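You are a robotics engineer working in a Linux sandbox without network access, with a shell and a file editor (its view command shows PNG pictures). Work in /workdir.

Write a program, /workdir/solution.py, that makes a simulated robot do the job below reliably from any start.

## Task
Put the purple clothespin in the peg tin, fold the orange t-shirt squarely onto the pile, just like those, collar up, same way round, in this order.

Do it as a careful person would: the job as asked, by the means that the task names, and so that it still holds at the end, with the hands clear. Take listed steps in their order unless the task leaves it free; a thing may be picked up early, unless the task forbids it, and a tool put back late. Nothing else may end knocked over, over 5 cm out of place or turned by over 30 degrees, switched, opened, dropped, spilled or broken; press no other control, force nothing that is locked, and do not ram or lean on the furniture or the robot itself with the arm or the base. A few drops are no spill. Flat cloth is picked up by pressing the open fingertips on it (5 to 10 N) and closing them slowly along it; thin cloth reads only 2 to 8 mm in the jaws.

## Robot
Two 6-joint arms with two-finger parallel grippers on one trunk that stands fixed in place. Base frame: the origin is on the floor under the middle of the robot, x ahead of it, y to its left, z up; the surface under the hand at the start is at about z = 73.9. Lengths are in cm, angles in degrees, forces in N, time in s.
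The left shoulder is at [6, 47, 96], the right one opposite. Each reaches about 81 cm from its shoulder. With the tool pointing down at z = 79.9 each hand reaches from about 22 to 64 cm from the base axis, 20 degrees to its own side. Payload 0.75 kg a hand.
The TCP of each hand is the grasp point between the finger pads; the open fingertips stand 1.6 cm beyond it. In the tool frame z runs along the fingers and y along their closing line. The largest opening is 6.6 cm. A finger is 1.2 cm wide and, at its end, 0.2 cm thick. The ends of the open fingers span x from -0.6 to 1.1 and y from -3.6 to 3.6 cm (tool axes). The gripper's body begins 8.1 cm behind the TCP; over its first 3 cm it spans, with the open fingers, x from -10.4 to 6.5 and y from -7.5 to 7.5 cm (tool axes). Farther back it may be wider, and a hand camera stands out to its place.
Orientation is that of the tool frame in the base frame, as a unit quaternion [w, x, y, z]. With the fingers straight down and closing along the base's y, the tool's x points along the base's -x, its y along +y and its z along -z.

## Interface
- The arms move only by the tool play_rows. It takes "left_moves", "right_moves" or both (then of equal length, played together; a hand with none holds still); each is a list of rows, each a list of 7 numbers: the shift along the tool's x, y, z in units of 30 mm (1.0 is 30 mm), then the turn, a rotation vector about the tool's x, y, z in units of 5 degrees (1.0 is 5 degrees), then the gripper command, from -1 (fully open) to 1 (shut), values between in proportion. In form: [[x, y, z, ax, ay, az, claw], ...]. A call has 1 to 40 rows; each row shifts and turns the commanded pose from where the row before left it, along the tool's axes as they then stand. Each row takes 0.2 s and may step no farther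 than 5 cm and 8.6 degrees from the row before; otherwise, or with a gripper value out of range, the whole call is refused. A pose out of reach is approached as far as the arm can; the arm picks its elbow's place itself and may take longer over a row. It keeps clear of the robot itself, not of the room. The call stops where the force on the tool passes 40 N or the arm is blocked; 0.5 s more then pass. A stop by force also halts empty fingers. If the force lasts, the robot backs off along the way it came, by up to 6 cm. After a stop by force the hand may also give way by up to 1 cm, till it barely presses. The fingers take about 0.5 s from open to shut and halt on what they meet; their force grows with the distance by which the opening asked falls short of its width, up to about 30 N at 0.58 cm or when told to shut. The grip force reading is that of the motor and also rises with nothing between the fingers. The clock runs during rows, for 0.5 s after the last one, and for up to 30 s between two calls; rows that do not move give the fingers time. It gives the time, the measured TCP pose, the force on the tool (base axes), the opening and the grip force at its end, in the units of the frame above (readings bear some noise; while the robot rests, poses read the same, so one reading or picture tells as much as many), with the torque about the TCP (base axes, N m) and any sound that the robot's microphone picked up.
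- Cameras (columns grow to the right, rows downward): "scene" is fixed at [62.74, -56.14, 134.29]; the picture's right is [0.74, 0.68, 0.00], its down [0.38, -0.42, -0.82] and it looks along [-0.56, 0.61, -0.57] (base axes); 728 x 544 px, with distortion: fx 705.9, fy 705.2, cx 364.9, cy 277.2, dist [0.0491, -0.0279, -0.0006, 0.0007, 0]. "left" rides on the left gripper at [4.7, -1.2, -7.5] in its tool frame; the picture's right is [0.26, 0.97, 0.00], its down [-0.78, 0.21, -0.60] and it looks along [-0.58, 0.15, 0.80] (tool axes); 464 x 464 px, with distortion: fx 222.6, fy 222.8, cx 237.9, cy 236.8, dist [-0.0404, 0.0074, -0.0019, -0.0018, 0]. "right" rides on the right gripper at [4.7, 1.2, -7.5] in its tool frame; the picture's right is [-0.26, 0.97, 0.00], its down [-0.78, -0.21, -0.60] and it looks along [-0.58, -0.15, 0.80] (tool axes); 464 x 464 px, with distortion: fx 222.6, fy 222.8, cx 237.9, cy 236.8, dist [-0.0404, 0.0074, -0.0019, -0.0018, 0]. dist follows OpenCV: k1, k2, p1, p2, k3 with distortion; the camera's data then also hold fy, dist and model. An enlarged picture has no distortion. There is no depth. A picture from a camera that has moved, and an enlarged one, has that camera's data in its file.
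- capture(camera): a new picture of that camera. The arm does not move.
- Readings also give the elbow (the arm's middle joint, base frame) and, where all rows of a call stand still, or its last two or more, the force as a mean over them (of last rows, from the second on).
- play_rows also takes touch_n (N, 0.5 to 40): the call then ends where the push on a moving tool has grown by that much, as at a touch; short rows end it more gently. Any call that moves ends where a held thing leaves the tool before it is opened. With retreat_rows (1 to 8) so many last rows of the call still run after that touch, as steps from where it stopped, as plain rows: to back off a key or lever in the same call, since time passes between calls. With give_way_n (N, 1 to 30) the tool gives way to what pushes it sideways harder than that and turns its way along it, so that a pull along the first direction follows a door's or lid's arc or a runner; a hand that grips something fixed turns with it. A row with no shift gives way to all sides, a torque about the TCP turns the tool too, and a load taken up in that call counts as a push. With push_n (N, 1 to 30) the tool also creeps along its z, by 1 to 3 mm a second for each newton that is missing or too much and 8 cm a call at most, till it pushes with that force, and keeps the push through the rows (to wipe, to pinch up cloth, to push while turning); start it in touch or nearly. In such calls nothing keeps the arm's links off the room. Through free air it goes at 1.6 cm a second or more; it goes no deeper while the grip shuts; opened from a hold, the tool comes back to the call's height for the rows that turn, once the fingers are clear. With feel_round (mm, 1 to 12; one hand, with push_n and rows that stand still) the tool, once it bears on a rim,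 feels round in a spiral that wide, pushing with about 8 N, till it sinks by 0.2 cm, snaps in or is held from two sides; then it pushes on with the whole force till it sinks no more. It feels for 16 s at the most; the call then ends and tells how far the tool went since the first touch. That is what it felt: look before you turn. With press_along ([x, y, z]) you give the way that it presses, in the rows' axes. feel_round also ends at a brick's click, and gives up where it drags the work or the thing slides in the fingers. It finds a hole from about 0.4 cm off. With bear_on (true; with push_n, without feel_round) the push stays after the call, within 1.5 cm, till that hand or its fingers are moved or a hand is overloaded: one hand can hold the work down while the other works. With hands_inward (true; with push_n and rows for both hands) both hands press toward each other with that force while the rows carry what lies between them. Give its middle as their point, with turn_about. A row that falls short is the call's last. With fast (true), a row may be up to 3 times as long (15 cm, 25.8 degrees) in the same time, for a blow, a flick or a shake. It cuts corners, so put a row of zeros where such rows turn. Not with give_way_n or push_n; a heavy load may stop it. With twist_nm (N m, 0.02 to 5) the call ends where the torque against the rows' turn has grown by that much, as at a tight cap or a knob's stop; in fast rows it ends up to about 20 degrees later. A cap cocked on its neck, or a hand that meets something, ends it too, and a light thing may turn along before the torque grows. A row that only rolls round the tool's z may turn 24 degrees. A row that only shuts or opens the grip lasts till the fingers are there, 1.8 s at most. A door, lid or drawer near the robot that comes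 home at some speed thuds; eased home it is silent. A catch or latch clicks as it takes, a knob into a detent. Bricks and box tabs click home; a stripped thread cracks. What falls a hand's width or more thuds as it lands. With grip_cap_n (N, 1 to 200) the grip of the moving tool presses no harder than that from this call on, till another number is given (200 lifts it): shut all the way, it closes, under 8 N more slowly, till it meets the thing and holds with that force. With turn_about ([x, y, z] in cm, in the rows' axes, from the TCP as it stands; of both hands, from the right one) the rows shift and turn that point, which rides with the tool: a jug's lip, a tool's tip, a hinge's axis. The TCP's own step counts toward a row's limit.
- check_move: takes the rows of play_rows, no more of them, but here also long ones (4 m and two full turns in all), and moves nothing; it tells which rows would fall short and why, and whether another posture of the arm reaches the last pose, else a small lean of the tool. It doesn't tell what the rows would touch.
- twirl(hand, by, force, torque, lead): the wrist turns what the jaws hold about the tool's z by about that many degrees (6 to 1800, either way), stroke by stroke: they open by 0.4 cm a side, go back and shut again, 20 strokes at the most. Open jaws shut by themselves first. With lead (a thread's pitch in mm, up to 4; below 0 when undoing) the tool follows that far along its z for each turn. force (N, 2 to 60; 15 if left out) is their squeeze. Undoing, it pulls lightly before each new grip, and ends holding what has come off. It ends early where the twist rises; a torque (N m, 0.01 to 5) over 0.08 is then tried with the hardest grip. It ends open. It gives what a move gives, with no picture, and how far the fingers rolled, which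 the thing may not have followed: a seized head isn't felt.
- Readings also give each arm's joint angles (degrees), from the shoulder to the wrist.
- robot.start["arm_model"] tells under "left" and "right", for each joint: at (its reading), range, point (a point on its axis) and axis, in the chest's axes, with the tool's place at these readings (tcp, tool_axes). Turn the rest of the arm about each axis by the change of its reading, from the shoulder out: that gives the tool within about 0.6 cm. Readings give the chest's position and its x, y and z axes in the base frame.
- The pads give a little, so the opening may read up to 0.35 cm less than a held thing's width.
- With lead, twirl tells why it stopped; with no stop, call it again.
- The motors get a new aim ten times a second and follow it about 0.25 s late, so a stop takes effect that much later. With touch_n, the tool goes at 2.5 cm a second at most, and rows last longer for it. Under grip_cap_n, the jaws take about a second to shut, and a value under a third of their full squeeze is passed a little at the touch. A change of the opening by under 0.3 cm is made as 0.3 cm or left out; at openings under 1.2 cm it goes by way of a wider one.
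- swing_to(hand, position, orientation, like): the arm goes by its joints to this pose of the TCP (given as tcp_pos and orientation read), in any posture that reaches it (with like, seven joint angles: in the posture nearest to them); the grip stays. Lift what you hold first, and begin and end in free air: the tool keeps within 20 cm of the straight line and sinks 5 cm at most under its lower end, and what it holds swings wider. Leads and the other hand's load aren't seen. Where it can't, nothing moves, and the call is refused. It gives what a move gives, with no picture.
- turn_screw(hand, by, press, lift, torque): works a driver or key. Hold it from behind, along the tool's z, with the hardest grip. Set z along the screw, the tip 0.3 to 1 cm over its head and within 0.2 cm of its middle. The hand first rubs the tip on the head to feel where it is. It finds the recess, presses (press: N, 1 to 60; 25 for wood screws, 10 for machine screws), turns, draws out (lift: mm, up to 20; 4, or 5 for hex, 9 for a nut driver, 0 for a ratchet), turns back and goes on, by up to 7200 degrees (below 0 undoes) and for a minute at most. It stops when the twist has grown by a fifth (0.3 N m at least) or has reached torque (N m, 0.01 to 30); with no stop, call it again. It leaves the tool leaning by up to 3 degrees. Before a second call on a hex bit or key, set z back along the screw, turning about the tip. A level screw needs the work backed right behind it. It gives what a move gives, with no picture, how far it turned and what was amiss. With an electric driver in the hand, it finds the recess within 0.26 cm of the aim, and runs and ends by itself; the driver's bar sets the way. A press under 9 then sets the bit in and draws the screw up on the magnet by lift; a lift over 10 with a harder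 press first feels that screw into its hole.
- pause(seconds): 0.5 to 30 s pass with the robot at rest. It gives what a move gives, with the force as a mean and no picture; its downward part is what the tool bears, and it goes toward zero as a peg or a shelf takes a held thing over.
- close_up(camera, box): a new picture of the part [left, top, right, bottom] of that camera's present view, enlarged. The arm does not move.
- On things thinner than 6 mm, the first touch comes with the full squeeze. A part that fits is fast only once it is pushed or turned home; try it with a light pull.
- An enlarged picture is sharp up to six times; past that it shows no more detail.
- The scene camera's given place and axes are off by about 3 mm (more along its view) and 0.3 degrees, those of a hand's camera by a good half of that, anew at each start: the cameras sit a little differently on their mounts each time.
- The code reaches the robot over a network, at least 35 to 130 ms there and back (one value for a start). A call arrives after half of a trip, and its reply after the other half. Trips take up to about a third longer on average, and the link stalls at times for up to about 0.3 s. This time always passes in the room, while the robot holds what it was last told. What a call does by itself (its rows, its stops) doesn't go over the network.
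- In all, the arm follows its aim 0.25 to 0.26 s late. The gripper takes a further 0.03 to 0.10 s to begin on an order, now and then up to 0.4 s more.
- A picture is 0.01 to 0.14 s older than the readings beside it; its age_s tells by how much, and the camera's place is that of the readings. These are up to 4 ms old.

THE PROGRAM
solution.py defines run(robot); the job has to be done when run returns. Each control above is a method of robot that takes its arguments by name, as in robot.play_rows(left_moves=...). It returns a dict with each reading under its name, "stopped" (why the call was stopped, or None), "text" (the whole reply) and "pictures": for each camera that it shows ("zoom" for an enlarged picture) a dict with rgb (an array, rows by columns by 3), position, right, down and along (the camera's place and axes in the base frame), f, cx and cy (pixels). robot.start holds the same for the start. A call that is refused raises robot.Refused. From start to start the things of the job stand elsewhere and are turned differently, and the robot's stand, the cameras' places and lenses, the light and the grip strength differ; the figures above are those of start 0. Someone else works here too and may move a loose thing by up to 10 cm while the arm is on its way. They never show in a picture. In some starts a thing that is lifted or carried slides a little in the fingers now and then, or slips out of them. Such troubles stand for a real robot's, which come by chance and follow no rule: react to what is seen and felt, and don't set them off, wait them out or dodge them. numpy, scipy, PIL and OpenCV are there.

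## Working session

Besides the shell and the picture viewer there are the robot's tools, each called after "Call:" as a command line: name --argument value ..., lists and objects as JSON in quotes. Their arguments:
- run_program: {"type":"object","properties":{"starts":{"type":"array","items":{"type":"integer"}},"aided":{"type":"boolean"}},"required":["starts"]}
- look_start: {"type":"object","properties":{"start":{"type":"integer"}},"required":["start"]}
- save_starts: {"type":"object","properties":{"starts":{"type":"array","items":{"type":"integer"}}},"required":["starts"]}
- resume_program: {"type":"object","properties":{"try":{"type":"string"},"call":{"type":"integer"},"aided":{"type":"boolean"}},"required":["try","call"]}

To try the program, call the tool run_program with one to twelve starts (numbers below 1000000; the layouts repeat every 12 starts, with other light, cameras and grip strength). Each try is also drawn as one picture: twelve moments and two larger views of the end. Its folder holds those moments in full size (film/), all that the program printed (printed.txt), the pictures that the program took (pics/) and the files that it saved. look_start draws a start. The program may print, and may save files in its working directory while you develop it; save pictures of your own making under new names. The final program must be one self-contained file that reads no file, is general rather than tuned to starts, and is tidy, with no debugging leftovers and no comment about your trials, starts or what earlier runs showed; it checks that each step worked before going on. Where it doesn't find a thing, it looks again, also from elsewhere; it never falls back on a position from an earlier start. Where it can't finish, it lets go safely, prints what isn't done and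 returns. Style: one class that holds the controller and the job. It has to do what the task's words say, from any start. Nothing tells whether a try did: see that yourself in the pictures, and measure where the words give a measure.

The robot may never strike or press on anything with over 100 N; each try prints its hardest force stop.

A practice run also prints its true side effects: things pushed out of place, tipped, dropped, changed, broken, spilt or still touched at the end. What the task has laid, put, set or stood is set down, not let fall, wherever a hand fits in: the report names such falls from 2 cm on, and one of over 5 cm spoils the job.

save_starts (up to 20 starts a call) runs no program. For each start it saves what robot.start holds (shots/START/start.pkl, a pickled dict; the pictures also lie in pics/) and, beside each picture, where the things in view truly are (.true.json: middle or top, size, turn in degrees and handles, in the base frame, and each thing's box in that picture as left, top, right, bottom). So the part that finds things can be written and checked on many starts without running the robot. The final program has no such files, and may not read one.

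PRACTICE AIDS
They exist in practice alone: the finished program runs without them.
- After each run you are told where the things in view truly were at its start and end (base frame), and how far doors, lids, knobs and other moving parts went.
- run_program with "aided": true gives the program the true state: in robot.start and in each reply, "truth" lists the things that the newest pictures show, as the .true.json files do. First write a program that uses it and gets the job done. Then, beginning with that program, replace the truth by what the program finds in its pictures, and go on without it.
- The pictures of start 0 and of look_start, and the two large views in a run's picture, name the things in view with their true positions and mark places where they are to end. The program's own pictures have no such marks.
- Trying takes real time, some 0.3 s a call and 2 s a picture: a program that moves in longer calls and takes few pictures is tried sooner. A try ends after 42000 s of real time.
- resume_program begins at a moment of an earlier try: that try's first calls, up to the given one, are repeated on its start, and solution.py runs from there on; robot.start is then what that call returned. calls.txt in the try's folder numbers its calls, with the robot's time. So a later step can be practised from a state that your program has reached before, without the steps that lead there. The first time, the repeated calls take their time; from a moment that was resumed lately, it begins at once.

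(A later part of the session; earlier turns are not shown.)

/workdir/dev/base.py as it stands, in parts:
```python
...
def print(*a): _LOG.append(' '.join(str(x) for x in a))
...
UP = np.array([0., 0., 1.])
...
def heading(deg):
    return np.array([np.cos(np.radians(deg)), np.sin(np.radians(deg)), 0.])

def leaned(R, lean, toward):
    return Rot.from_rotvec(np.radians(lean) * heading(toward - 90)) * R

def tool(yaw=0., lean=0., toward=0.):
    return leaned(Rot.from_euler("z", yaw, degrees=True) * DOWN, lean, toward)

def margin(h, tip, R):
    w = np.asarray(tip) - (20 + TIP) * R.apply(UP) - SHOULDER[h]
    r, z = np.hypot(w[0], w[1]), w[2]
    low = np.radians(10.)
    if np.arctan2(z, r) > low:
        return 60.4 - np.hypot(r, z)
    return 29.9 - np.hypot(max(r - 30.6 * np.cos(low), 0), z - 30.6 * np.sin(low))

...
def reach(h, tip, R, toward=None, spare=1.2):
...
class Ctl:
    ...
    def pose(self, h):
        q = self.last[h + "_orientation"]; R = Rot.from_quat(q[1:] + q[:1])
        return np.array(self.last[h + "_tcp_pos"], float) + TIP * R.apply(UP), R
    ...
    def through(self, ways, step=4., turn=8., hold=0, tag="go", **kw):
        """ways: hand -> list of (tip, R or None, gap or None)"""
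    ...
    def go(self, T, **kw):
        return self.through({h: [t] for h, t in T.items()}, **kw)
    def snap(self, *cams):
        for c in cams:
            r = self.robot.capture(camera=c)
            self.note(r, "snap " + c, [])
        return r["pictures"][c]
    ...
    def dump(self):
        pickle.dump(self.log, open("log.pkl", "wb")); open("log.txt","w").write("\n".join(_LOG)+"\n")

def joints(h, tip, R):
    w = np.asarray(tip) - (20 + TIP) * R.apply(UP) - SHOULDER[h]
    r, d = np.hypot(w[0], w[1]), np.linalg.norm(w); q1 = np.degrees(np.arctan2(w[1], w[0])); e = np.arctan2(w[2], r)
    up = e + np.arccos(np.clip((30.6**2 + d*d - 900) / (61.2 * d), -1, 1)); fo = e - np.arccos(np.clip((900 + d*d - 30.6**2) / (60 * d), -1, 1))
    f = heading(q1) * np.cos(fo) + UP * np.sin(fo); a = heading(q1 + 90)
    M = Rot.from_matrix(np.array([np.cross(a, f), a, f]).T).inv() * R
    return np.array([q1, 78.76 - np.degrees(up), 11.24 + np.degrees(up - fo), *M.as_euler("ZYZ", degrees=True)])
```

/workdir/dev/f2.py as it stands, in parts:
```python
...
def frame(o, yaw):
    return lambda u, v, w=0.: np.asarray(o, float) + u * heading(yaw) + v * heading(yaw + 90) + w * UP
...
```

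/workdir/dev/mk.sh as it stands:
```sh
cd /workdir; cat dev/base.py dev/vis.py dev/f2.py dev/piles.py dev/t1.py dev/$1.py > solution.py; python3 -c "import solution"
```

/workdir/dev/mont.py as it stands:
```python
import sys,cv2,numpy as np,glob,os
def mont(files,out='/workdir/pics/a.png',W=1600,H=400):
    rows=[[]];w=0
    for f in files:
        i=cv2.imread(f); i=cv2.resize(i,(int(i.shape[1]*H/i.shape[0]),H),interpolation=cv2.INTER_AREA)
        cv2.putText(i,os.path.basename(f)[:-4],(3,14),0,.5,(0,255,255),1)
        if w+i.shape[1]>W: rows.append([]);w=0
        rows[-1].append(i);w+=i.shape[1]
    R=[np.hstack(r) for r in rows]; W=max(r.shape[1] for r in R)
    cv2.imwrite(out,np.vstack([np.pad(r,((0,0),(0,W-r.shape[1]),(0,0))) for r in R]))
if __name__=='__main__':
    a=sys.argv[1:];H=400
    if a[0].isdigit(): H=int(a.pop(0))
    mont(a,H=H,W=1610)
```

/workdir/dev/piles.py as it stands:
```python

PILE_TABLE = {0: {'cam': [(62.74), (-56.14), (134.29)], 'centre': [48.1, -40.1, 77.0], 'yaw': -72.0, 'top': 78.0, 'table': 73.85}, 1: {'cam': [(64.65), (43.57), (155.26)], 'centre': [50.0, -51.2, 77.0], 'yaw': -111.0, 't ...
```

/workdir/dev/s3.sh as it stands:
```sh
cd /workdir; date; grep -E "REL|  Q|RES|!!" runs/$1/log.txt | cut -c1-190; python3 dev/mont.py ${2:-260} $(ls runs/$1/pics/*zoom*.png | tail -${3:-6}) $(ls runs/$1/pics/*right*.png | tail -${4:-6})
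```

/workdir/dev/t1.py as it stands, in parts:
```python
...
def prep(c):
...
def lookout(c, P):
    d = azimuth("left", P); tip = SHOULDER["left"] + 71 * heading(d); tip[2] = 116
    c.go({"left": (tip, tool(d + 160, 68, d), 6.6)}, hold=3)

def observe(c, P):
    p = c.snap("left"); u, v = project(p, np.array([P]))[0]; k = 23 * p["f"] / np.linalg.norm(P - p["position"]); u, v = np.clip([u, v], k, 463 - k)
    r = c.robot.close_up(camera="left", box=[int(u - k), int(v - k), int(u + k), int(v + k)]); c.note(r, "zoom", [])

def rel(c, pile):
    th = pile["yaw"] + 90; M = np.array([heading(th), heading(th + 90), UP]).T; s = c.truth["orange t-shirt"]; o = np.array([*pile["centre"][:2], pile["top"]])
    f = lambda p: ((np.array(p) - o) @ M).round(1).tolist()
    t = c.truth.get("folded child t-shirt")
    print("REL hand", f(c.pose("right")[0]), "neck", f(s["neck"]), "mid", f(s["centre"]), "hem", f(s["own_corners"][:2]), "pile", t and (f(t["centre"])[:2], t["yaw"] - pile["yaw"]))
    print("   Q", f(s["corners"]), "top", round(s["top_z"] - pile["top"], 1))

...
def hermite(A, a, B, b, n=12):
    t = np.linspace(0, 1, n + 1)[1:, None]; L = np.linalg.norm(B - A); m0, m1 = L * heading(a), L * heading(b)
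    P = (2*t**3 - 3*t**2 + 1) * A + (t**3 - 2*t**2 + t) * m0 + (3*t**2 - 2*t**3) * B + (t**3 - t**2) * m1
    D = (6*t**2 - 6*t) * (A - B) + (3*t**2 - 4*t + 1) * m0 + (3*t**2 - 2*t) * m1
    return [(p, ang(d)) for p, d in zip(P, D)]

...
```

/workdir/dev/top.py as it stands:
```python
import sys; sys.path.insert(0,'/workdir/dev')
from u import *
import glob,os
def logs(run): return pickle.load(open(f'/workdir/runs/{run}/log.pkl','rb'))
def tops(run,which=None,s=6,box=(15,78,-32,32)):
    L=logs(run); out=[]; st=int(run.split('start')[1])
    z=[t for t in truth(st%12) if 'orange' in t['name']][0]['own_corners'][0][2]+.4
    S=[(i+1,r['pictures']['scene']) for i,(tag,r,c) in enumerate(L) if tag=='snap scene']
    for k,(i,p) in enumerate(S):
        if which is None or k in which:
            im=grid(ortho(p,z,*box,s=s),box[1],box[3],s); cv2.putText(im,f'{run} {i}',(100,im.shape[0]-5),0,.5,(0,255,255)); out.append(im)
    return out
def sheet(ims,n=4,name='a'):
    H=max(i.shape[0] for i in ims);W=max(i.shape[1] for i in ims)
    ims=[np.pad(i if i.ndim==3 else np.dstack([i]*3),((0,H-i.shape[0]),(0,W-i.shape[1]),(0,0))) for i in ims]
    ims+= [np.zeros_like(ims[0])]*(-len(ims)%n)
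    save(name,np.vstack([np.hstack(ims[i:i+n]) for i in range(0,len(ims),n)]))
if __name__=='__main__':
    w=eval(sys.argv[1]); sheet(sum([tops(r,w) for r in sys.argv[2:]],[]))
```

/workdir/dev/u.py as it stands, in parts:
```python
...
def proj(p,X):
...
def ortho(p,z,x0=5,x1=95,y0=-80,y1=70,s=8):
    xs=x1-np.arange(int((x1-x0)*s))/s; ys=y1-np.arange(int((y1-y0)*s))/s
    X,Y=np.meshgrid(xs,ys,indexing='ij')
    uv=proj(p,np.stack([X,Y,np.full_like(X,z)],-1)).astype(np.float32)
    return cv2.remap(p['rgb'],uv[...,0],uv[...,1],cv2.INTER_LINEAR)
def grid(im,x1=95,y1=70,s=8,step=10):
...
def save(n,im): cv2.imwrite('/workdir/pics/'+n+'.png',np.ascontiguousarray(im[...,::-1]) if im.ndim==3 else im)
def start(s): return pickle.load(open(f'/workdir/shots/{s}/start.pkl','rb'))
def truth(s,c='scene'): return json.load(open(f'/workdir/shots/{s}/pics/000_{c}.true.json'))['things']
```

View /workdir/pics/a.png

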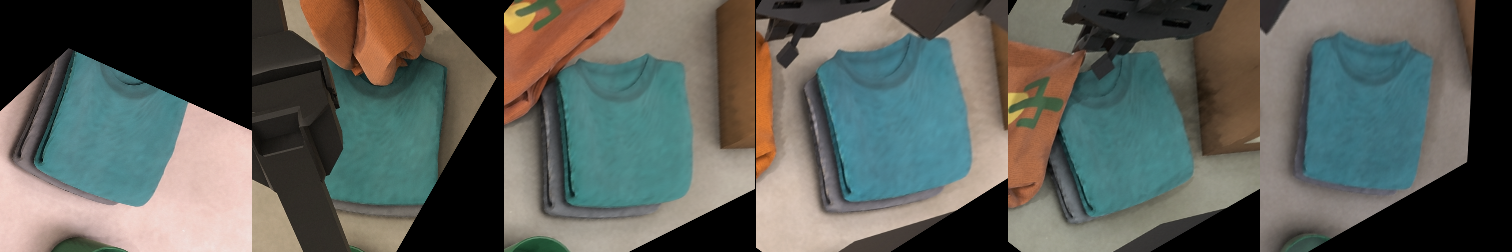

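```bash
cd /workdir; grep -nE "^[0-9]+ (close|tow|snap)" runs/023_start7/log.txt | sed -n 6,16p; cat > dev/x13.py <<'EOF'

def stack(c, pile, yaw, U, V, ell=12., lean=3.):
    h = "right"; th = pile["yaw"] + 90; G = frame([*pile["centre"][:2], pile["top"]], th)
    ori = lambda y, l=lean: leaned(tool(y), l, y + 90)
    k = .22
    at = lambda v, w: G(U + k * (v - V), v, w)
    p = c.pose(h)[0]; A = p + ell * heading(yaw + 78); B = at(15 + ell, -1.5); A[2] = B[2]
    legs = [[(q + ell * heading(a), ori(a + 102, 20)) for q, a in hermite(A, yaw - 102, B, th - 102)] + [(at(13.5, 3), ori(th)), (at(12, 7), ori(th))],
            [(at(6, 8.5), ori(th))], [(at(0, 8), ori(th))], [(at(V + 2.5, 5), ori(th)), (at(V, 1), ori(th))]]
    for i, leg in enumerate(legs):
        c.through({h: [(p, reach(h, p, R, spare=.6)) for p, R in leg]}, step=2.5, tag="tow")
        if i == 0: lookout(c, G(0, 3))
        observe(c, G(1, 6)); c.snap(h); rel(c, pile)
    R = c.cmd[h][1]; n = heading(th - 90); p = c.cmd[h][0]
    c.through({h: [(p + n * (g - 1) / 2, R, g) for g in (2, 3.5, 5, 6)] + [(p + n * 2.5 + UP * 8, R, 6)]}, step=1.2)
    c.go({h: (G(-12, 0, 16), tool(th, 20, th + 180), 6.6)}); c.snap(h)
    observe(c, G(0, 0)); rel(c, pile)

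def run(robot):
    c = Ctl(robot)
    try:
        pile, _, _ = prep(c); z = pile["table"]
        stack(c, pile, -40.5, 1., -6.5)
    finally: c.dump()
EOF
sh dev/mk.sh x13; python3 dev/fake.py 7
```

```text
31:15 snap left t=None w=110 
36:18 snap left t=None w=151 
43:22 snap scene t=None w=198 
54:27 snap right t=None w=202 
57:29 close t=171.6 w=226 
59:30 snap right t=None w=227 
61:31 tow t=178.2 w=298 
65:33 snap left t=None w=338 
67:35 snap right t=None w=340 
70:36 tow t=183.9 w=354 
72:37 snap left t=None w=355 
```

Call:
resume_program --try "023_start7" --call 136 --aided true

```text
start 7: the program ran to its end; ended at 193 s after 23 calls; force stops 0; side effects: none; picture: runs/024_start7/film.png
truly, at the start (base frame, cm): purple clothespin middle [34.4, 32.3, 73.5], turned 114.0 degrees; peg tin top [26.0, -37.4, 73.5], turned 167.0 degrees; orange t-shirt middle [43.0, 0.4, 73.3], its own corners (two of the hem, then the upper outer ends) [[19.7, -16.0, 73.2], [20.1, 17.3, 73.3], [54.8, 25.5, 73.3], [54.2, -25.0, 73.3]], the middle of its top edge [63.3, 0.2, 73.2], 100% lying open; peg tin middle [26.0, -37.4, 75.1], turned -103.0 degrees; folded child t-shirt middle [48.7, -42.5, 76.2], turned -93.0 degrees; folded child t-shirt middle [48.5, -42.4, 74.0], turned -95.0 degrees; clothespin jaw middle [35.1, 32.8, 73.5], turned to -0.0 degrees (shut 0.0, open 14.0)
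truly, at the end (base frame, cm): purple clothespin middle [34.4, 32.3, 73.5], turned 114.0 degrees; peg tin top [26.0, -37.4, 73.5], turned 167.0 degrees; orange t-shirt middle [48.6, -44.2, 78.6], its own corners (two of the hem, then the upper outer ends) [[60.1, -39.8, 78.2], [57.7, -50.6, 77.6], [48.8, -44.2, 77.7], [49.8, -48.4, 78.5]], the middle of its top edge [58.7, -44.6, 78.4], 26% lying open; folded child t-shirt middle [48.7, -42.5, 76.2], turned -93.0 degrees; folded child t-shirt middle [48.5, -42.4, 74.0], turned -95.0 degrees; peg tin middle [26.0, -37.4, 75.1], turned -103.0 degrees; rag carton middle [63.3, -71.3, 79.0], turned -85.0 degrees
truly, parts that move: clothespin jaw turns from 0 (shut) to 14 (open) degrees: -0 at the start, -0 to -0 on the way, -0 at the end
```

```bash
sh /workdir/dev/s3.sh 024_start7 260 5 1
```

```text
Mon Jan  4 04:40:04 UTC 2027
REL hand [4.1, 11.7, 5.6] neck [13.6, 13.6, 0.4] mid [3.5, 13.9, 1.6] hem [[14.3, 16.4, -3.0], [12.1, 9.4, 1.6]] pile ([0.0, 0.0], 0.0)
   Q [[-2.8, 6.6, 8.3], [10.9, 7.2, 1.3], [14.2, 22.0, -3.4], [-6.3, 20.0, -1.6]] top 10.8
REL hand [3.0, 6.0, 7.4] neck [12.4, 7.4, 1.9] mid [2.4, 8.1, 3.2] hem [[13.2, 9.8, -2.2], [10.9, 3.6, 3.3]] pile ([0.0, 0.0], 0.0)
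   Q [[-4.3, 0.9, 10.1], [13.6, 5.5, 5.5], [13.5, 15.1, -3.9], [-7.1, 14.6, -1.9]] top 12.7
REL hand [1.6, -0.1, 7.1] neck [10.9, 2.5, 2.3] mid [1.0, 3.4, 4.1] hem [[12.0, 6.6, -0.1], [9.5, -2.2, 3.1]] pile ([0.0, 0.0], 0.0)
   Q [[-6.2, -4.7, 9.6], [9.7, -3.1, 9.1], [11.9, 11.4, -2.5], [-8.3, 11.2, 1.3]] top 12.4
REL hand [0.6, -6.1, 1.3] neck [10.2, -1.5, 1.3] mid [0.1, -1.3, 1.6] hem [[11.2, 3.3, 1.0], [9.4, -7.5, 0.5]] pile ([0.0, 0.0], 0.0)
   Q [[-7.4, -10.5, 3.5], [8.1, -9.3, 4.0], [11.3, 9.0, 1.0], [-9.1, 7.1, 1.8]] top 6.6
REL hand [-12.4, -0.5, 15.6] neck [10.1, -1.6, 1.2] mid [-0.0, -1.7, 1.4] hem [[11.2, 3.3, 1.0], [9.4, -7.6, 0.4]] pile ([0.0, 0.0], 0.0)
   Q [[-8.3, -11.5, 1.2], [8.6, -10.2, 2.5], [11.3, 9.1, 0.9], [-9.3, 7.2, 1.4]] top 5.1
```

View /workdir/pics/a.png

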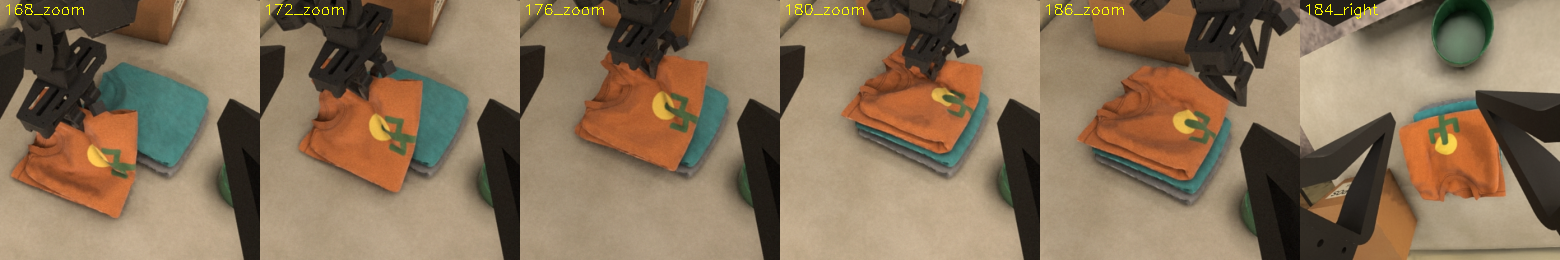

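```bash
cd /workdir; python3 - <<'EOF'
import cv2,numpy as np
a=cv2.imread('runs/024_start7/pics/186_zoom.png'); print(a.shape)
f=cv2.imread('runs/024_start7/film.png'); print(f.shape)
import os; print(sorted(os.listdir('runs/024_start7/film'))[-4:])
H=a.shape[0]; a=cv2.resize(a[H//6:H*5//6,:H*3//4],(500,444))
b=cv2.imread('runs/024_start7/pics/184_right.png')[160:380,150:390]; b=cv2.resize(b,(484,444),interpolation=cv2.INTER_CUBIC)
cv2.imwrite('pics/a.png',np.hstack([a,b]))
EOF
```

```text
(464, 464, 3)
(1000, 1280, 3)
['08_172s.png', '09_184s.png', '10_184s.png', '11_193s.png']
```

View /workdir/pics/a.png

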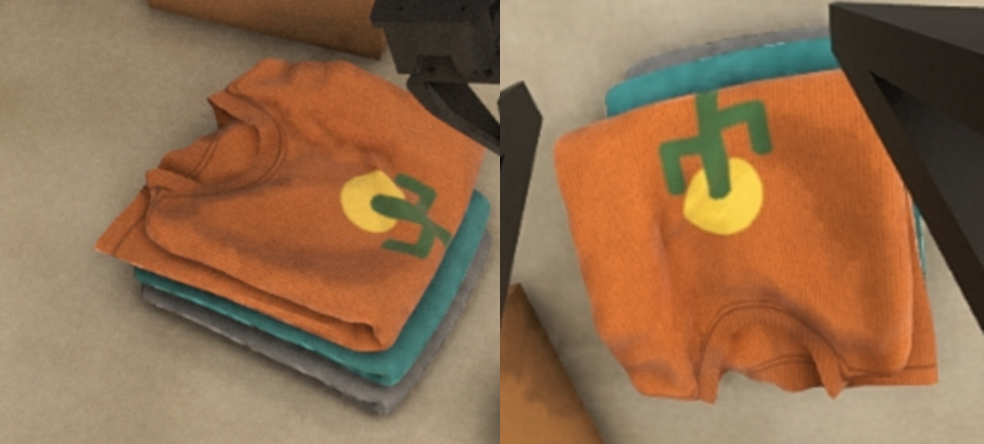

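```bash
cd /workdir; cat dev/pnp.py; cat dev/cal.py | head -30; nproc; ls runs/016_start7/pics | head -20 | tr '\n' ' '; cat runs/016_start7/pics/126_left.json; cat runs/016_start7/pics/124_zoom.json
```

```text
from u import *
from scipy.spatial.transform import Rotation as Rot
from scipy.optimize import least_squares
from scipy import ndimage as ni
H=[(0,16.65),(26.5,16.65),(24.9,20.3),(34.4,25.5),(40.8,14),(43.8,6.6),(45,5.3),(43.9,2.8),(43.5,0)]
OUT=np.array(H+[(u,-v) for u,v in H[-2::-1]])
S=10
m=np.zeros((1000,1000),np.uint8); cv2.fillPoly(m,[np.round((OUT[:,::-1]+[50,25])*S*16).astype(np.int32)],1,shift=4)
SD=(ni.distance_transform_edt(1-m)-ni.distance_transform_edt(m)+m)/S
def edge(p):
    hsv=cv2.cvtColor(cv2.GaussianBlur(p['rgb'],(3,3),0),cv2.COLOR_RGB2HSV).astype(int)
    m=((hsv[...,0]>3)&(hsv[...,0]<19)&(hsv[...,1]>115)&(hsv[...,2]>85)).astype(np.uint8)
    n,l,st,_=cv2.connectedComponentsWithStats(m); m=(l==1+np.argmax(st[1:,4])).astype(np.uint8)
    dark=cv2.dilate(cv2.morphologyEx((hsv[...,2]<80).astype(np.uint8),cv2.MORPH_OPEN,np.ones((5,5))),np.ones((15,15)))
    c=np.vstack([x[:,0] for x in cv2.findContours(m,cv2.RETR_EXTERNAL,cv2.CHAIN_APPROX_NONE)[0]])
    k=(dark[c[:,1],c[:,0]]==0)&(c.min(1)>2)&(c[:,0]<m.shape[1]-3)&(c[:,1]<m.shape[0]-3)
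    return c[k]
def fit(p,sh,tcp):
    C=np.array(sh['own_corners']); o=(C[0]+C[1])/2; u=np.array(sh['neck'])-o; u[2]=0; u/=np.linalg.norm(u); v=np.array([-u[1],u[0],0])
    d=rays(p,edge(p)); pos=np.array(p['position'])
    def res(x):
        R=Rot.from_rotvec(np.radians(x[:3])); q=tcp+R.apply(pos-tcp)+x[3:]; e=R.apply(d); t=(o[2]-q[2])/e[:,2]
        X=q+e*t[:,None]-o
        return np.r_[ni.map_coordinates(SD,[(X@u+25)*S,(X@v+50)*S],order=1,mode='nearest')/t*222,x[3:]*1.]
    x=np.zeros(6)
    for f in (10,1): r=least_squares(res,x,loss='cauchy',f_scale=f,diff_step=None); x=r.x
    return x,np.median(abs(r.fun)),np.sqrt(np.diag(np.linalg.inv(r.jac.T@r.jac+1e-6*np.eye(6))))
if __name__=='__main__':
  np.set_printoptions(suppress=True,precision=1,linewidth=200)
  for s in (6,10,9):
    L=pickle.load(open(f'../runs/006_start{s}/log.pkl','rb')); sh=[x for x in truth(s) if x['name']=='orange t-shirt'][0]
    for h in ('left','right'):
        print(s,h)
        for tag,r,_ in [('go',start(s),0),('snap '+h,start(s),0)]+L:
            if tag=='go': last=r
            if tag=='snap '+h:
                tcp=np.array(last[h+'_tcp_pos']); q=last[h+'_orientation']; R=Rot.from_quat(q[1:]+q[:1])
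                x,e,sd=fit(r['pictures'][h],sh,tcp); J=np.array(last[h+'_joint angles'])
                A=Rot.from_euler('z',J[0]*(-1 if h=='left' else 1),degrees=True)
                print('  ',J[[0,1,3,4,5,6]].round().astype(int),'arm',A.inv().apply(x[:3]),'tool',R.inv().apply(x[:3]),'dp(arm)',A.inv().apply(x[3:]),round(e,1),round(sd[:3].max(),1))
import sys; sys.path.insert(0,'/workdir/dev')
from top import *
np.set_printoptions(suppress=True,linewidth=200)
def sh(r):
    for t in r.get('truth',[]):
        if 'orange' in t['name']: return t
for run in sys.argv[1:]:
    L=logs(run)
    for i,(tag,r,c) in enumerate(L):
        if tag!='fold': continue
        A='left' if c['left'][0][0]>c['right'][0][0] else 'right'; B='left' if A=='right' else 'right'; s=1 if A=='left' else -1
        out=f'{run} s={s}'
        j1=min(k for k in range(i,len(L)) if L[k][0].startswith('snap')); j2=min(k for k in range(i,len(L)) if L[k][0]=='snap scene')
        for j in (i-1,j1,j2):
            t=sh(L[j][1]); C=np.array(t['own_corners'])[:,:2]; N=np.array(t['neck'])[:2]
            if j==i-1:
                k0=max(k for k in range(i-1) if L[k][0]=='hover'); t0=sh(L[k0+1][1]); C0=np.array(t0['own_corners'])[:,:2]; N0=np.array(t0['neck'])[:2]
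                z=lambda p:p[...,0]+1j*p[...,1]
                me,ot=(1,0) if s>0 else (0,1)
                e0=(z(N0)-z(C0[me]))/(43.5-s*16.65j); e0/=abs(e0); ref=(z(N0)-z(C0[ot]))/e0
            e=(z(N)-z(C[ot]))/ref; e/=abs(e); f=lambda p:(z(np.array(p))-z(N))/e+43.5
            m=max(k for k in range(j+1) if 'left_tcp_pos' in L[k][1]); R=L[m][1]
            g=lambda q:f'({q.real:.1f},{s*q.imag:.1f})'
            out+=f'\n   yaw {np.degrees(np.angle(e)):.1f} N {N} hem {g(f(C[me]))} slv {g(f(C[3-me]))}'+(f' hands {g(f(R[B+"_tcp_pos"]))} {g(f(R[A+"_tcp_pos"]))} z {R[B+"_tcp_pos"][2]:.1f} {R[A+"_tcp_pos"][2]:.1f}' if j!=j2 else '')
        print(out)
2
000_left.json 000_left.png 000_right.json 000_right.png 000_scene.json 000_scene.png 008_scene.json 008_scene.png 010_right.json 010_right.png 011_left.json 011_left.png 015_right.json 015_right.png 016_left.json 016_left.png 019_right.json 019_right.png 020_left.json 020_left.png {"position": [27.83, 3.95, 106.64], "right": [-0.198, 0.9758, 0.0921], "down": [0.9579, 0.1727, 0.2293], "along": [0.2079, 0.1337, -0.9689], "f": 222.6, "cx": 237.9, "cy": 236.8, "fy": 222.8, "dist": [-0.0404, 0.0074, -0.0019, -0.0018, 0], "model": "radial", "age_s": 0.047}{"position": [-16.94, -65.61, 190.66], "right": [0.8663, -0.4995, 0.0], "down": [-0.4073, -0.7064, -0.5789], "along": [0.2892, 0.5015, -0.8154], "f": 2196.0, "cx": 244.2, "cy": 297.6, "age_s": 0.04}
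```

```bash
cd /workdir/dev; timeout 500 python3 pnp.py 2>&1 | cut -c1-140 | head -50
```

```text
6 left
   [43 16 82  0 83 42] arm [-2.4 -2.8  0.1] tool [ 3.7 -0.5 -0.1] dp(arm) [-0.6  0.6 -0.9] 0.4 0.2
   [37 14 73  0 95 37] arm [-2.8 -2.4 -0.4] tool [ 3.6 -0.2  0.4] dp(arm) [-0.4  0.8 -0.8] 0.4 0.3
   [ 33  26  42   0 112 -12] arm [-2.9 -1.4 -0.6] tool [ 2.6 -2.   0.6] dp(arm) [ 0.3  0.8 -0.5] 0.4 0.1
   [ 33  26  42   0 112 -57] arm [-3.5 -1.3 -0.9] tool [ 0.8 -3.6  0.9] dp(arm) [ 0.5  0.7 -0.6] 0.5 0.2
   [ 33  22  77   0  81 -58] arm [-3.5 -1.2  0.1] tool [ 0.9 -3.6 -0.1] dp(arm) [ 0.7  0.3 -0.7] 0.6 0.1
   [ 22  16  92  26  65 -77] arm [-3.4 -0.8  2. ] tool [-0.4 -3.5 -2. ] dp(arm) [ 0.9  0.3 -0.4] 0.7 0.1
   [ 60  -4 107 -24  66  68] arm [-2.2 -0.7  0.5] tool [ 1.4  1.6 -1.2] dp(arm) [-0.3  0.1  0. ] 0.5 0.1
   [41 19 88  0 73 41] arm [-1.  -3.8  0.4] tool [ 3.3 -2.2 -0.4] dp(arm) [-0.4  0.6 -2. ] 0.4 0.5
   [37 13 73  0 95 37] arm [-2.7 -2.2 -0.3] tool [ 3.5 -0.1  0.4] dp(arm) [-0.4  0.7 -0.7] 0.5 0.3
   [  27    5   84    0   92 -108] arm [-3.3 -1.4 -0.6] tool [-2.3 -2.7  0.6] dp(arm) [ 0.4 -0.  -0.7] 0.7 0.1
   [ 21 -20  91   7 101 -38] arm [-2.3 -1.8 -0.6] tool [ 0.7 -2.9  0.5] dp(arm) [ 0.  -0.  -0.2] 0.4 0.2
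6 right
   [43 16 82  0 83 42] arm [-8.2 -3.6  0.6] tool [ 3.6 -8.2 -0.5] dp(arm) [ 0.9  0.8 -3.6] 0.3 0.7
   [36 13 73  0 95 36] arm [-10.8  -1.   -0.2] tool [ 8.1 -7.2  0.5] dp(arm) [ 2.   3.2 -3.1] 0.3 1.5
   [ 33  26  42   0 112 -12] arm [-3.3 -1.8 -0.8] tool [ 3.6 -1.1  0.8] dp(arm) [ 0.4  0.2 -0.5] 0.4 0.2
   [ 33  26  42   0 112 -57] arm [-3.  -1.1 -0.6] tool [2.6 1.9 0.5] dp(arm) [ 0.6  0.1 -0.3] 0.5 0.2
   [ 33  22  77   0  80 -57] arm [-3.  -1.7  1.7] tool [ 3.   1.6 -1.7] dp(arm) [ 0.4  0.1 -0.8] 0.6 0.1
   [ 22  16  92  26  65 -77] arm [-2.8 -0.7  0.9] tool [ 1.2  2.3 -1.5] dp(arm) [-0.1  0.2 -0.9] 0.6 0.1
   [ 60  -4 107 -24  66  67] arm [-6.1 -3.1  1.9] tool [-0.4 -6.8 -1.9] dp(arm) [ 1.1 -0.  -2.2] 0.4 0.3
   [41 20 87  0 73 41] arm [-7.3 -3.1  1.1] tool [ 3.5 -7.1 -1.1] dp(arm) [ 1.2  0.5 -2.8] 0.3 0.5
   [37 13 73  0 95 37] arm [-11.1  -1.2  -0.2] tool [ 8.2 -7.6  0.4] dp(arm) [ 1.9  3.4 -3.3] 0.3 1.3
   [  27    5   84    0   92 -108] arm [-3.1 -1.7  0.5] tool [ 0.7  3.5 -0.5] dp(arm) [-0.2 -0.3 -0.6] 0.5 0.1
   [ 21 -20  90   7 101 -38] arm [-4.7 -3.  -1.5] tool [5.7 0.6 0.5] dp(arm) [-1.2  1.3 -0.7] 0.4 0.3
10 left
   [ 61  23  57   0 102  61] arm [-0.1  1.  -2.2] tool [-0.9  0.6  2.2] dp(arm) [-1.1  1.   0.4] 0.3 0.2
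   [36 13 72  0 95 37] arm [ 5.9 -2.2 -1.6] tool [-3.4 -5.3  1.5] dp(arm) [-0.5 -1.4 -5. ] 0.3 0.7
   [ 33  24  45   1 111 -12] arm [-0.7  1.7 -2.3] tool [1.1 1.5 2.3] dp(arm) [0.2 1.1 0.1] 0.5 0.1
   [ 33  26  43   1 112 -57] arm [-1.6  1.9 -2.7] tool [ 2.4 -0.3  2.7] dp(arm) [ 0.3  1.2 -0.2] 0.5 0.2
   [ 33  22  78   1  80 -57] arm [-1.5  1.9 -2.9] tool [ 2.4 -0.2  2.9] dp(arm) [ 0.5  0.7 -0.3] 0.6 0.1
   [ 22  16  92  26  65 -77] arm [-1.4  1.  -3.7] tool [ 2.9 -0.8  2.8] dp(arm) [ 0.6  0.3 -0.2] 0.9 0.1
   [ 60  -4 107 -24  65  67] arm [ 1.2  1.9 -1.6] tool [-1.4 -0.   2.4] dp(arm) [-0.7  0.7  0.1] 0.6 0.2
   [40 20 87  0 74 41] arm [ 1.1 -0.7 -2.3] tool [-0.4 -1.2  2.3] dp(arm) [-0.1  1.2 -1.9] 0.5 0.5
   [36 13 74  0 94 36] arm [ 5.5 -2.  -1.6] tool [-3.3 -4.9  1.5] dp(arm) [-0.4 -1.2 -4.8] 0.3 0.7
   [  26    4   84    0   92 -109] arm [-1.8  2.  -3.6] tool [ 1.4 -2.3  3.6] dp(arm) [ 0.6  1.  -0.6] 0.8 0.1
   [ 21 -20  91   7 101 -38] arm [ 0.1  1.6 -3. ] tool [1.5 1.3 2.7] dp(arm) [0.2 1.  1. ] 0.4 0.2
10 right
   [40  5 84  0 92 40] arm [-5.7  0.6  3.6] tool [ 4.8 -3.2 -3.5] dp(arm) [0.  0.1 0. ] 0.2 1.7
   [37 12 73  0 95 36] arm [-8.9 -0.7  3. ] tool [ 6.8 -5.9 -2.9] dp(arm) [ 0.8  1.2 -4. ] 0.3 0.9
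   [ 33  26  42   0 112 -12] arm [-4.   1.1  2.2] tool [ 3.7  2.  -2.2] dp(arm) [ 0.4 -0.3 -0.2] 0.3 0.2
   [ 33  26  41   0 113 -57] arm [-3.5  1.6  2.8] tool [ 0.5  3.8 -2.7] dp(arm) [ 0.7 -0.8 -0.3] 0.4 0.2
   [ 33  23  77   0  80 -57] arm [-3.4  1.2  5.8] tool [ 0.9  3.6 -5.7] dp(arm) [ 0.7 -1.  -0.9] 0.5 0.1
   [ 22  16  92  25  65 -77] arm [-4.1  0.5  6.3] tool [-1.6  4.1 -6.2] dp(arm) [ 0.2 -0.3 -1.2] 0.7 0.1
   [ 60  -4 107 -24  66  67] arm [-6.7  0.6  4.8] tool [ 1.5 -5.5 -6. ] dp(arm) [ 0.9 -1.3 -1.9] 0.3 0.3
   [41 20 87  0 73 41] arm [-7.  -0.6  5.2] tool [ 4.9 -5.  -5.2] dp(arm) [ 1.  -0.5 -2.7] 0.3 0.4
   [37 13 73  0 95 36] arm [-8.9 -0.9  3.1] tool [ 6.7 -6.  -2.9] dp(arm) [ 0.8  1.2 -4. ] 0.3 0.9
   [  27    4   84    0   92 -108] arm [-4.6  1.1  4.6] tool [-2.5  4.1 -4.6] dp(arm) [ 0.4 -1.  -0.3] 0.7 0.2
   [ 22 -20  90   6 101 -38] arm [-5.1  0.5  2.9] tool [ 3.   3.6 -3.5] dp(arm) [-0.  -0.6 -0.3] 0.5 0.2
9 left
   [53 24 60  0 98 53] arm [-1.  -1.4  1.6] tool [ 1.8 -0.  -1.5] dp(arm) [-0.2  1.  -0.1] 0.4 0.2
```

```bash
cd /workdir/dev; python3 - <<'EOF'
from u import *; from piles import *
for k in range(12):
    T={}
    for c in('scene','left','right'):
        for t in truth(k,c):
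            if 'centre' in t: T[t['name']]=t
    P=PILE_TABLE.get(k)
    print(k,'tin',T['peg tin']['centre'][:2],'peg',T.get('purple clothespin',{}).get('centre'),T.get('purple clothespin',{}).get('yaw'),'pile',P and (P['centre'][:2],P['yaw']+90),'hem',np.mean(T['orange t-shirt']['own_corners'][:2],0).round(1)[:2],[(n,t['centre'][:2]) for n,t in T.items() if not any(w in n for w in('tin','pin','shirt'))])
EOF
for s in 1 6 7 8 10 11; do echo == $s; grep -E "POSE|RES|stopped" ../runs/016_start$s/log.txt | cut -c1-70 | tr -d "'" | sed 's/left/l/g;s/right/r/g' | head -9 | tr '\n' ';'; echo; done
```

```text
0 tin [24.5, -24.8] peg [25.2, 35.2, 74.3] -132.0 pile ([48.1, -40.1], 18.0) hem [21.3  2.1] []
1 tin [26.7, -49.7] peg [29.1, 24.8, 74.3] 60.0 pile ([50.0, -51.2], -21.0) hem [23.6 -9.3] []
2 tin [33.8, -42.2] peg [38.0, 25.7, 75.4] -161.0 pile ([55.9, -51.4], -32.0) hem [24.2 -8.5] []
3 tin [30.7, -22.7] peg [31.1, 38.0, 74.9] 16.0 pile None hem [25.   6.9] []
4 tin [27.3, -31.2] peg [37.2, 35.0, 74.6] -107.0 pile None hem [21.3 -5. ] []
5 tin [33.4, -22.3] peg [26.3, 36.7, 74.4] -52.0 pile ([56.6, -28.0], 4.0) hem [26.6  6.1] []
6 tin [24.6, -33.2] peg [44.2, 34.0, 73.8] -143.0 pile ([53.0, -40.2], 24.0) hem [22.7  1.7] []
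7 tin [26.0, -37.4] peg [34.4, 32.3, 73.5] 114.0 pile ([48.7, -42.5], -3.0) hem [19.9  0.7] []
8 tin [30.3, -25.0] peg [28.4, 46.8, 74.1] -62.0 pile ([55.1, -36.7], -8.0) hem [27.3  8.8] []
9 tin [31.1, -35.1] peg [38.7, 24.7, 74.5] -160.0 pile ([54.0, -44.1], -10.0) hem [20. -6.] []
10 tin [32.9, -38.8] peg [29.5, 20.2, 74.3] 17.0 pile ([57.8, -42.6], 10.0) hem [26.8  0.7] []
11 tin [33.3, -41.8] peg [52.8, 24.0, 74.5] 88.0 pile ([54.3, -55.1], 3.0) hem [ 27.4 -10.8] []
== 1
POSE [23.6 -9.3 73.8] -4.2;RES [(l, 0.17, 33.1), (r, 0.14, 33.5)];POSE [23.9  7.5 73.8] 1.6;RES [(r, 0.14, 33.0), (l, 0.0, 25.5)];RES [(l, 0.31, 33.1)];POSE [21.  -6.6 73.8] 1.4;POSE [21.  -6.6 73.8] 1.4;RES [(l, 0.0, 26.1), (r, 0.0, 22.3)];RES [(l, 0.0, 24.8), (r, 0.17, 31.1)];
== 6
POSE [22.7  1.7 73.4] 3.1;POSE [24.4  8.3 73.4] 3.3;RES [(r, 0.16, 32.9), (l, 0.3, 32.7)];POSE [24.1 -9.4 73.4] 1.1;RES [(l, 0.2, 33.1), (r, 0.28, 6.2)];POSE [22.   3.3 73.4] 3.7;69 hover t=91.7 w=566 stopped in row 14 (l hand): the arm was block;70 settle t=93.3 w=567 stopped in row 5 (l hand): the arm was block;POSE [22.   3.3 73.4] 3.7;
== 7
POSE [19.9  0.7 73. ] -0.6;POSE [23.8  8.  73. ] -0.1;RES [(r, 0.18, 31.2), (l, 0.23, 31.1)];POSE [24.  -8.7 73. ] 0.1;RES [(l, 0.16, 31.5), (r, 0.23, 30.8)];POSE [20.8  5.4 73. ] -2.3;POSE [20.8  5.4 73. ] -2.3;RES [(l, 0.32, 30.9), (r, 0.21, 31.5)];
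== 8
POSE [27.3  8.8 73.6] 5.9;12 lift t=13.8 w=71 stopped in row 3 (l hand): the held thing l ;RES [(r, 0.21, 32.4), (l, 0.0, 24.6)];RES [(l, 0.34, 33.4)];POSE [22.8 -8.3 73.6] -0.4;RES [(l, 0.23, 32.8), (r, 0.21, 33.2)];POSE [21.3  7.2 73.6] -1.0;POSE [21.   7.5 73.6] -1.3;RES [(l, 0.0, 25.5), (r, 0.0, 26.4)];
== 10
POSE [26.8  0.7 73.8] 0.3;POSE [26.4  7.  73.8] 2.8;RES [(r, 0.17, 33.1), (l, 0.0, 24.6)];RES [(l, 0.34, 33.1)];POSE [23.8 -9.3 73.8] 2.1;RES [(l, 0.17, 32.8), (r, 0.23, 33.1)];POSE [20.5  3.3 73.8] 2.9;63 settle t=76.6 w=432 stopped in row 1 (l hand): the arm was block;POSE [18.7  1.7 73.8] 3.4;
== 11
POSE [ 27.4 -10.8  74. ] -3.0;RES [(l, 0.22, 33.1), (r, 0.25, 33.3)];POSE [23.3  9.  74. ] -0.5;RES [(r, 0.22, 32.4), (l, 0.22, 33.4)];POSE [21.6 -4.5 74. ] -2.1;POSE [21.6 -4.5 74. ] -2.1;RES [(l, 0.0, 25.3), (r, 0.28, 33.0)];93 settle t=106.9 w=666 stopped in row 1 (l hand): the force on the;RES [(l, 0.0, 22.9)];
```

```bash
cd /workdir/dev; python3 - <<'EOF'
from top import *
S=[]
for r in ('016_start7','016_start1'):
    T=tops(r,s=4,box=(12,76,-40,36)); print(len(T)); S+=(T[:6] if r.endswith('7') else T[:6])
sheet(S,6)
EOF
```

```text
8
7
```

View /workdir/pics/a.png

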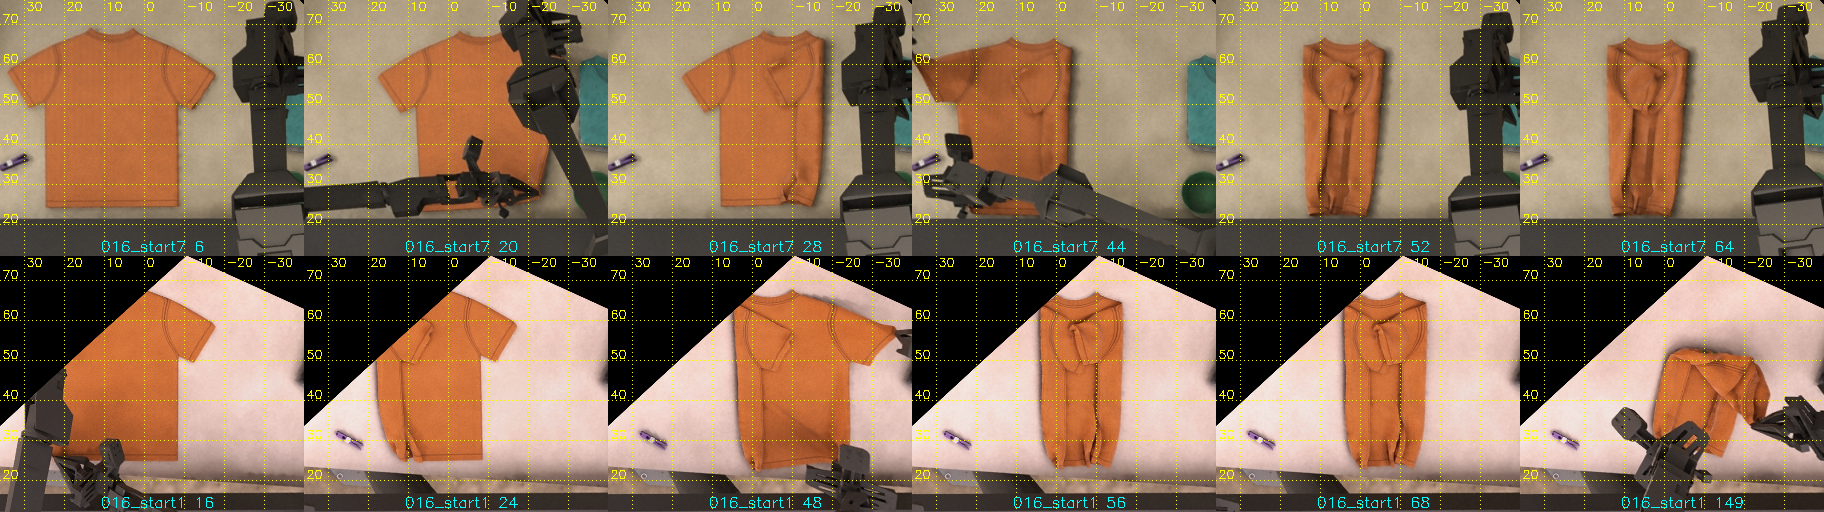

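```bash
cd /workdir/dev; python3 - <<'EOF'
from top import *
S=[]
for r in ('002_start1','003_start1','004_start1','005_start1'):
    try:
        T=tops(r,s=3,box=(12,76,-40,26)); print(r,len(T)); S+=T[-4:]
    except Exception as e: print(r,e)
sheet(S,8)
EOF
sed -n '/def run/,$p' e1.py | head -30 | cut -c1-160
```

```text
002_start1 [Errno 2] No such file or directory: '/workdir/runs/002_start1/log.pkl'
003_start1 6
004_start1 0
005_start1 8
def run(robot):
    c = Ctl(robot)
    try:
        C, N = c.shirt(); z = C[0, 2] - .15
        o = (C[0] + C[1]) / 2; o[2] = z; yaw = np.degrees(np.arctan2(*(N - o)[[1, 0]]))
        c.go({"left": ([45, 20, 95], tool()), "right": ([30, -20, 95], tool())})
        side(c, 1, o, yaw, [26, 4, z], 8)
        C, N = c.shirt()
        yaw = np.degrees(np.arctan2(*(N - C[0])[[1, 0]]) - np.arctan2(16.65, 43.5)); o = C[0] + 16.65 * heading(yaw + 90); o[2] = z
        print(o, yaw)
        side(c, -1, o, yaw, [26.5, -4, z], -6)
        C, N = c.shirt()
        o = (C[0] + C[1]) / 2; o[2] = z; yaw = np.degrees(np.arctan2(*(N - o)[[1, 0]]))
        print(o, yaw)
        half(c, o, yaw, z)
    finally:
        c.dump()
```

View /workdir/pics/a.png

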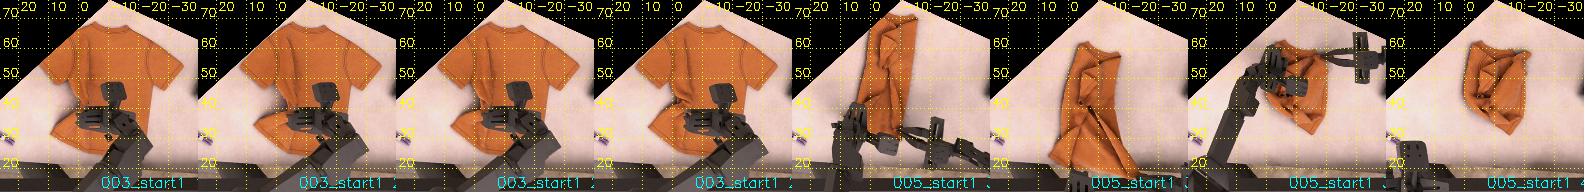

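```bash
cd /workdir/dev; cat > col.py <<'EOF'
from u import *; from piles import *; import glob
np.set_printoptions(precision=2,suppress=True,linewidth=200)
def tint(p):
    im=cv2.GaussianBlur(p['rgb'].astype(np.float32),(0,0),.8); L=np.log(im+6)
    X=np.dstack([*np.mgrid[24:78:1.,-60:60:1.],np.full((54,120),74.)]); uv=proj(p,X).astype(np.float32)
    S=cv2.remap(L,uv[...,0],uv[...,1],cv2.INTER_NEAREST).reshape(-1,3); S=S[S[:,0]>0]; m=S.min(1)
    ref=np.median(S[m>np.percentile(m,95)-.25],0); D=L-ref
    return np.dstack([D[...,0]-D[...,1],D[...,2]-D[...,1],D.max(-1)]),ref
def at(p,T,X):
    uv=np.round(proj(p,X)).astype(int).reshape(-1,2); H,W=T.shape[:2]; uv=uv[(uv[:,0]>=0)&(uv[:,0]<W)&(uv[:,1]>=0)&(uv[:,1]<H)]
    return T[uv[:,1],uv[:,0]]
if __name__=='__main__':
  im=np.full((500,1100,3),255,np.uint8); rng=np.random.default_rng(0)
  def plot(S,c):
    for a,b,v in S:
        cv2.circle(im,(int(275+a*200),int(250-b*200)),1,c,-1); cv2.circle(im,(int(825+a*200),int(80-v*160)),1,c,-1)
  for k in range(12):
    Tr={t['name']:t for c in('scene','left','right') for t in truth(k,c) if 'centre' in t}; s=start(k); z=Tr['peg tin']['foot_top_z'][0]
    for c,p in s['pictures'].items():
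        T,ref=tint(p); r=lambda n,a:rng.uniform(-1,1,(n,3))*a
        plot(at(p,T,np.array([50,0,z])+r(250,[35,70,0])),(150,150,150))
        plot(at(p,T,Tr['orange t-shirt']['centre']+r(40,[18,13,0])),(255,120,0))
        plot(at(p,T,Tr['peg tin']['centre']+r(40,[3.5,3.5,2])),(0,150,0))
        P=Tr['purple clothespin']; y=np.radians(P['yaw']); plot(at(p,T,P['centre']+np.linspace(-3,3,12)[:,None]*[np.cos(y),np.sin(y),0]),(160,0,200))
        if k in PILE_TABLE: plot(at(p,T,PILE_TABLE[k]['centre']+r(40,[7,7,1])),(0,190,220))
  for t in np.arange(-1,1.1,.5):
    for o in(275,825): im[:,int(o+t*200)]=0
    im[int(250-t*200),:550]=0
  for t in (0,-.5,-1,-1.5,-2): im[int(80-t*160),550:]=0
  save('a',im)
EOF
python3 col.py
```

```text
(no output)
```

View /workdir/pics/a.png

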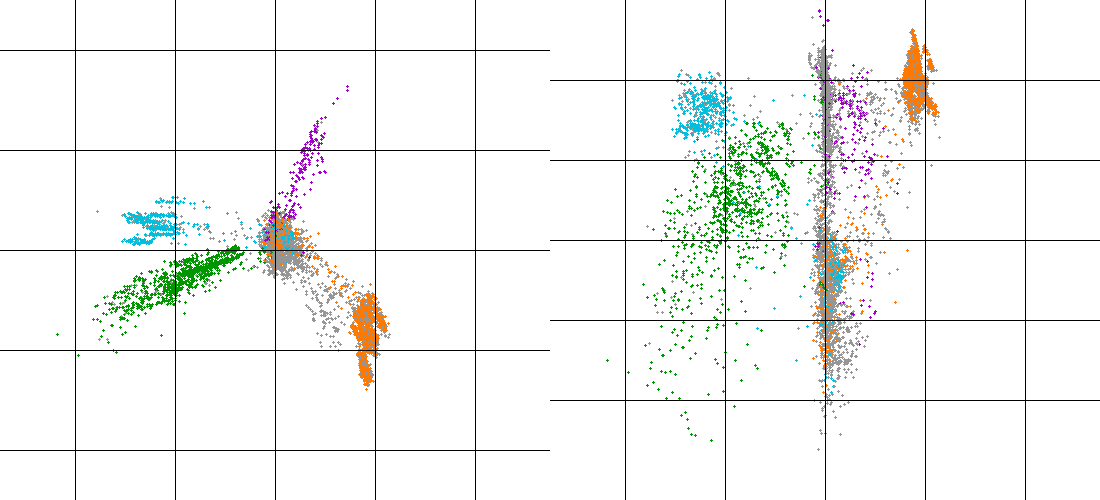

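```bash
cd /workdir/dev; python3 - <<'EOF'
from top import *; from base import tool,heading,UP,margin,joints
p0={h:start(7)['pictures'][h] for h in('left','right')}
def cam(h,tip,R):
    s=1 if h=='left' else -1; p=dict(p0[h]); p['position']=np.array(tip)+R.apply([4.7,-1.2*s,-9.1])
    p['right']=R.apply([.26*s,.97,0]);p['down']=R.apply([-.78,.21*s,-.6]);p['along']=R.apply([-.58,.15*s,.8]); print(h,round(margin(h,tip,R),1),joints(h,tip,R).round()); return p
S=[cv2.resize(p0['right']['rgb'],(240,240))]
for h,tip,R in [('right',(42,-22,98),tool(90,15,90)),('right',(44,-14,100),tool(90,10,90)),('right',(45,-20,104),tool(90,20,90)),('right',(56,-20,94),tool(0,0,0)),('right',(50,-20,92),tool(0,12,180))]:
    S.append(grid(ortho(cam(h,tip,R),74,10,90,-50,30,3),90,30,3))
sheet(S,6)
EOF
```

```text
right 13.5 [ 28.  11.  90.  14.  73. -65.]
right 6.2 [ 38.  25.  64.   8.  85. -53.]
right 8.4 [ 27.  15.  73.  18.  83. -64.]
right 0.3 [ 28.  53.  26.  -0. 102.  28.]
right 2.3 [ 29.  45.  44.   6. 101.  30.]
```

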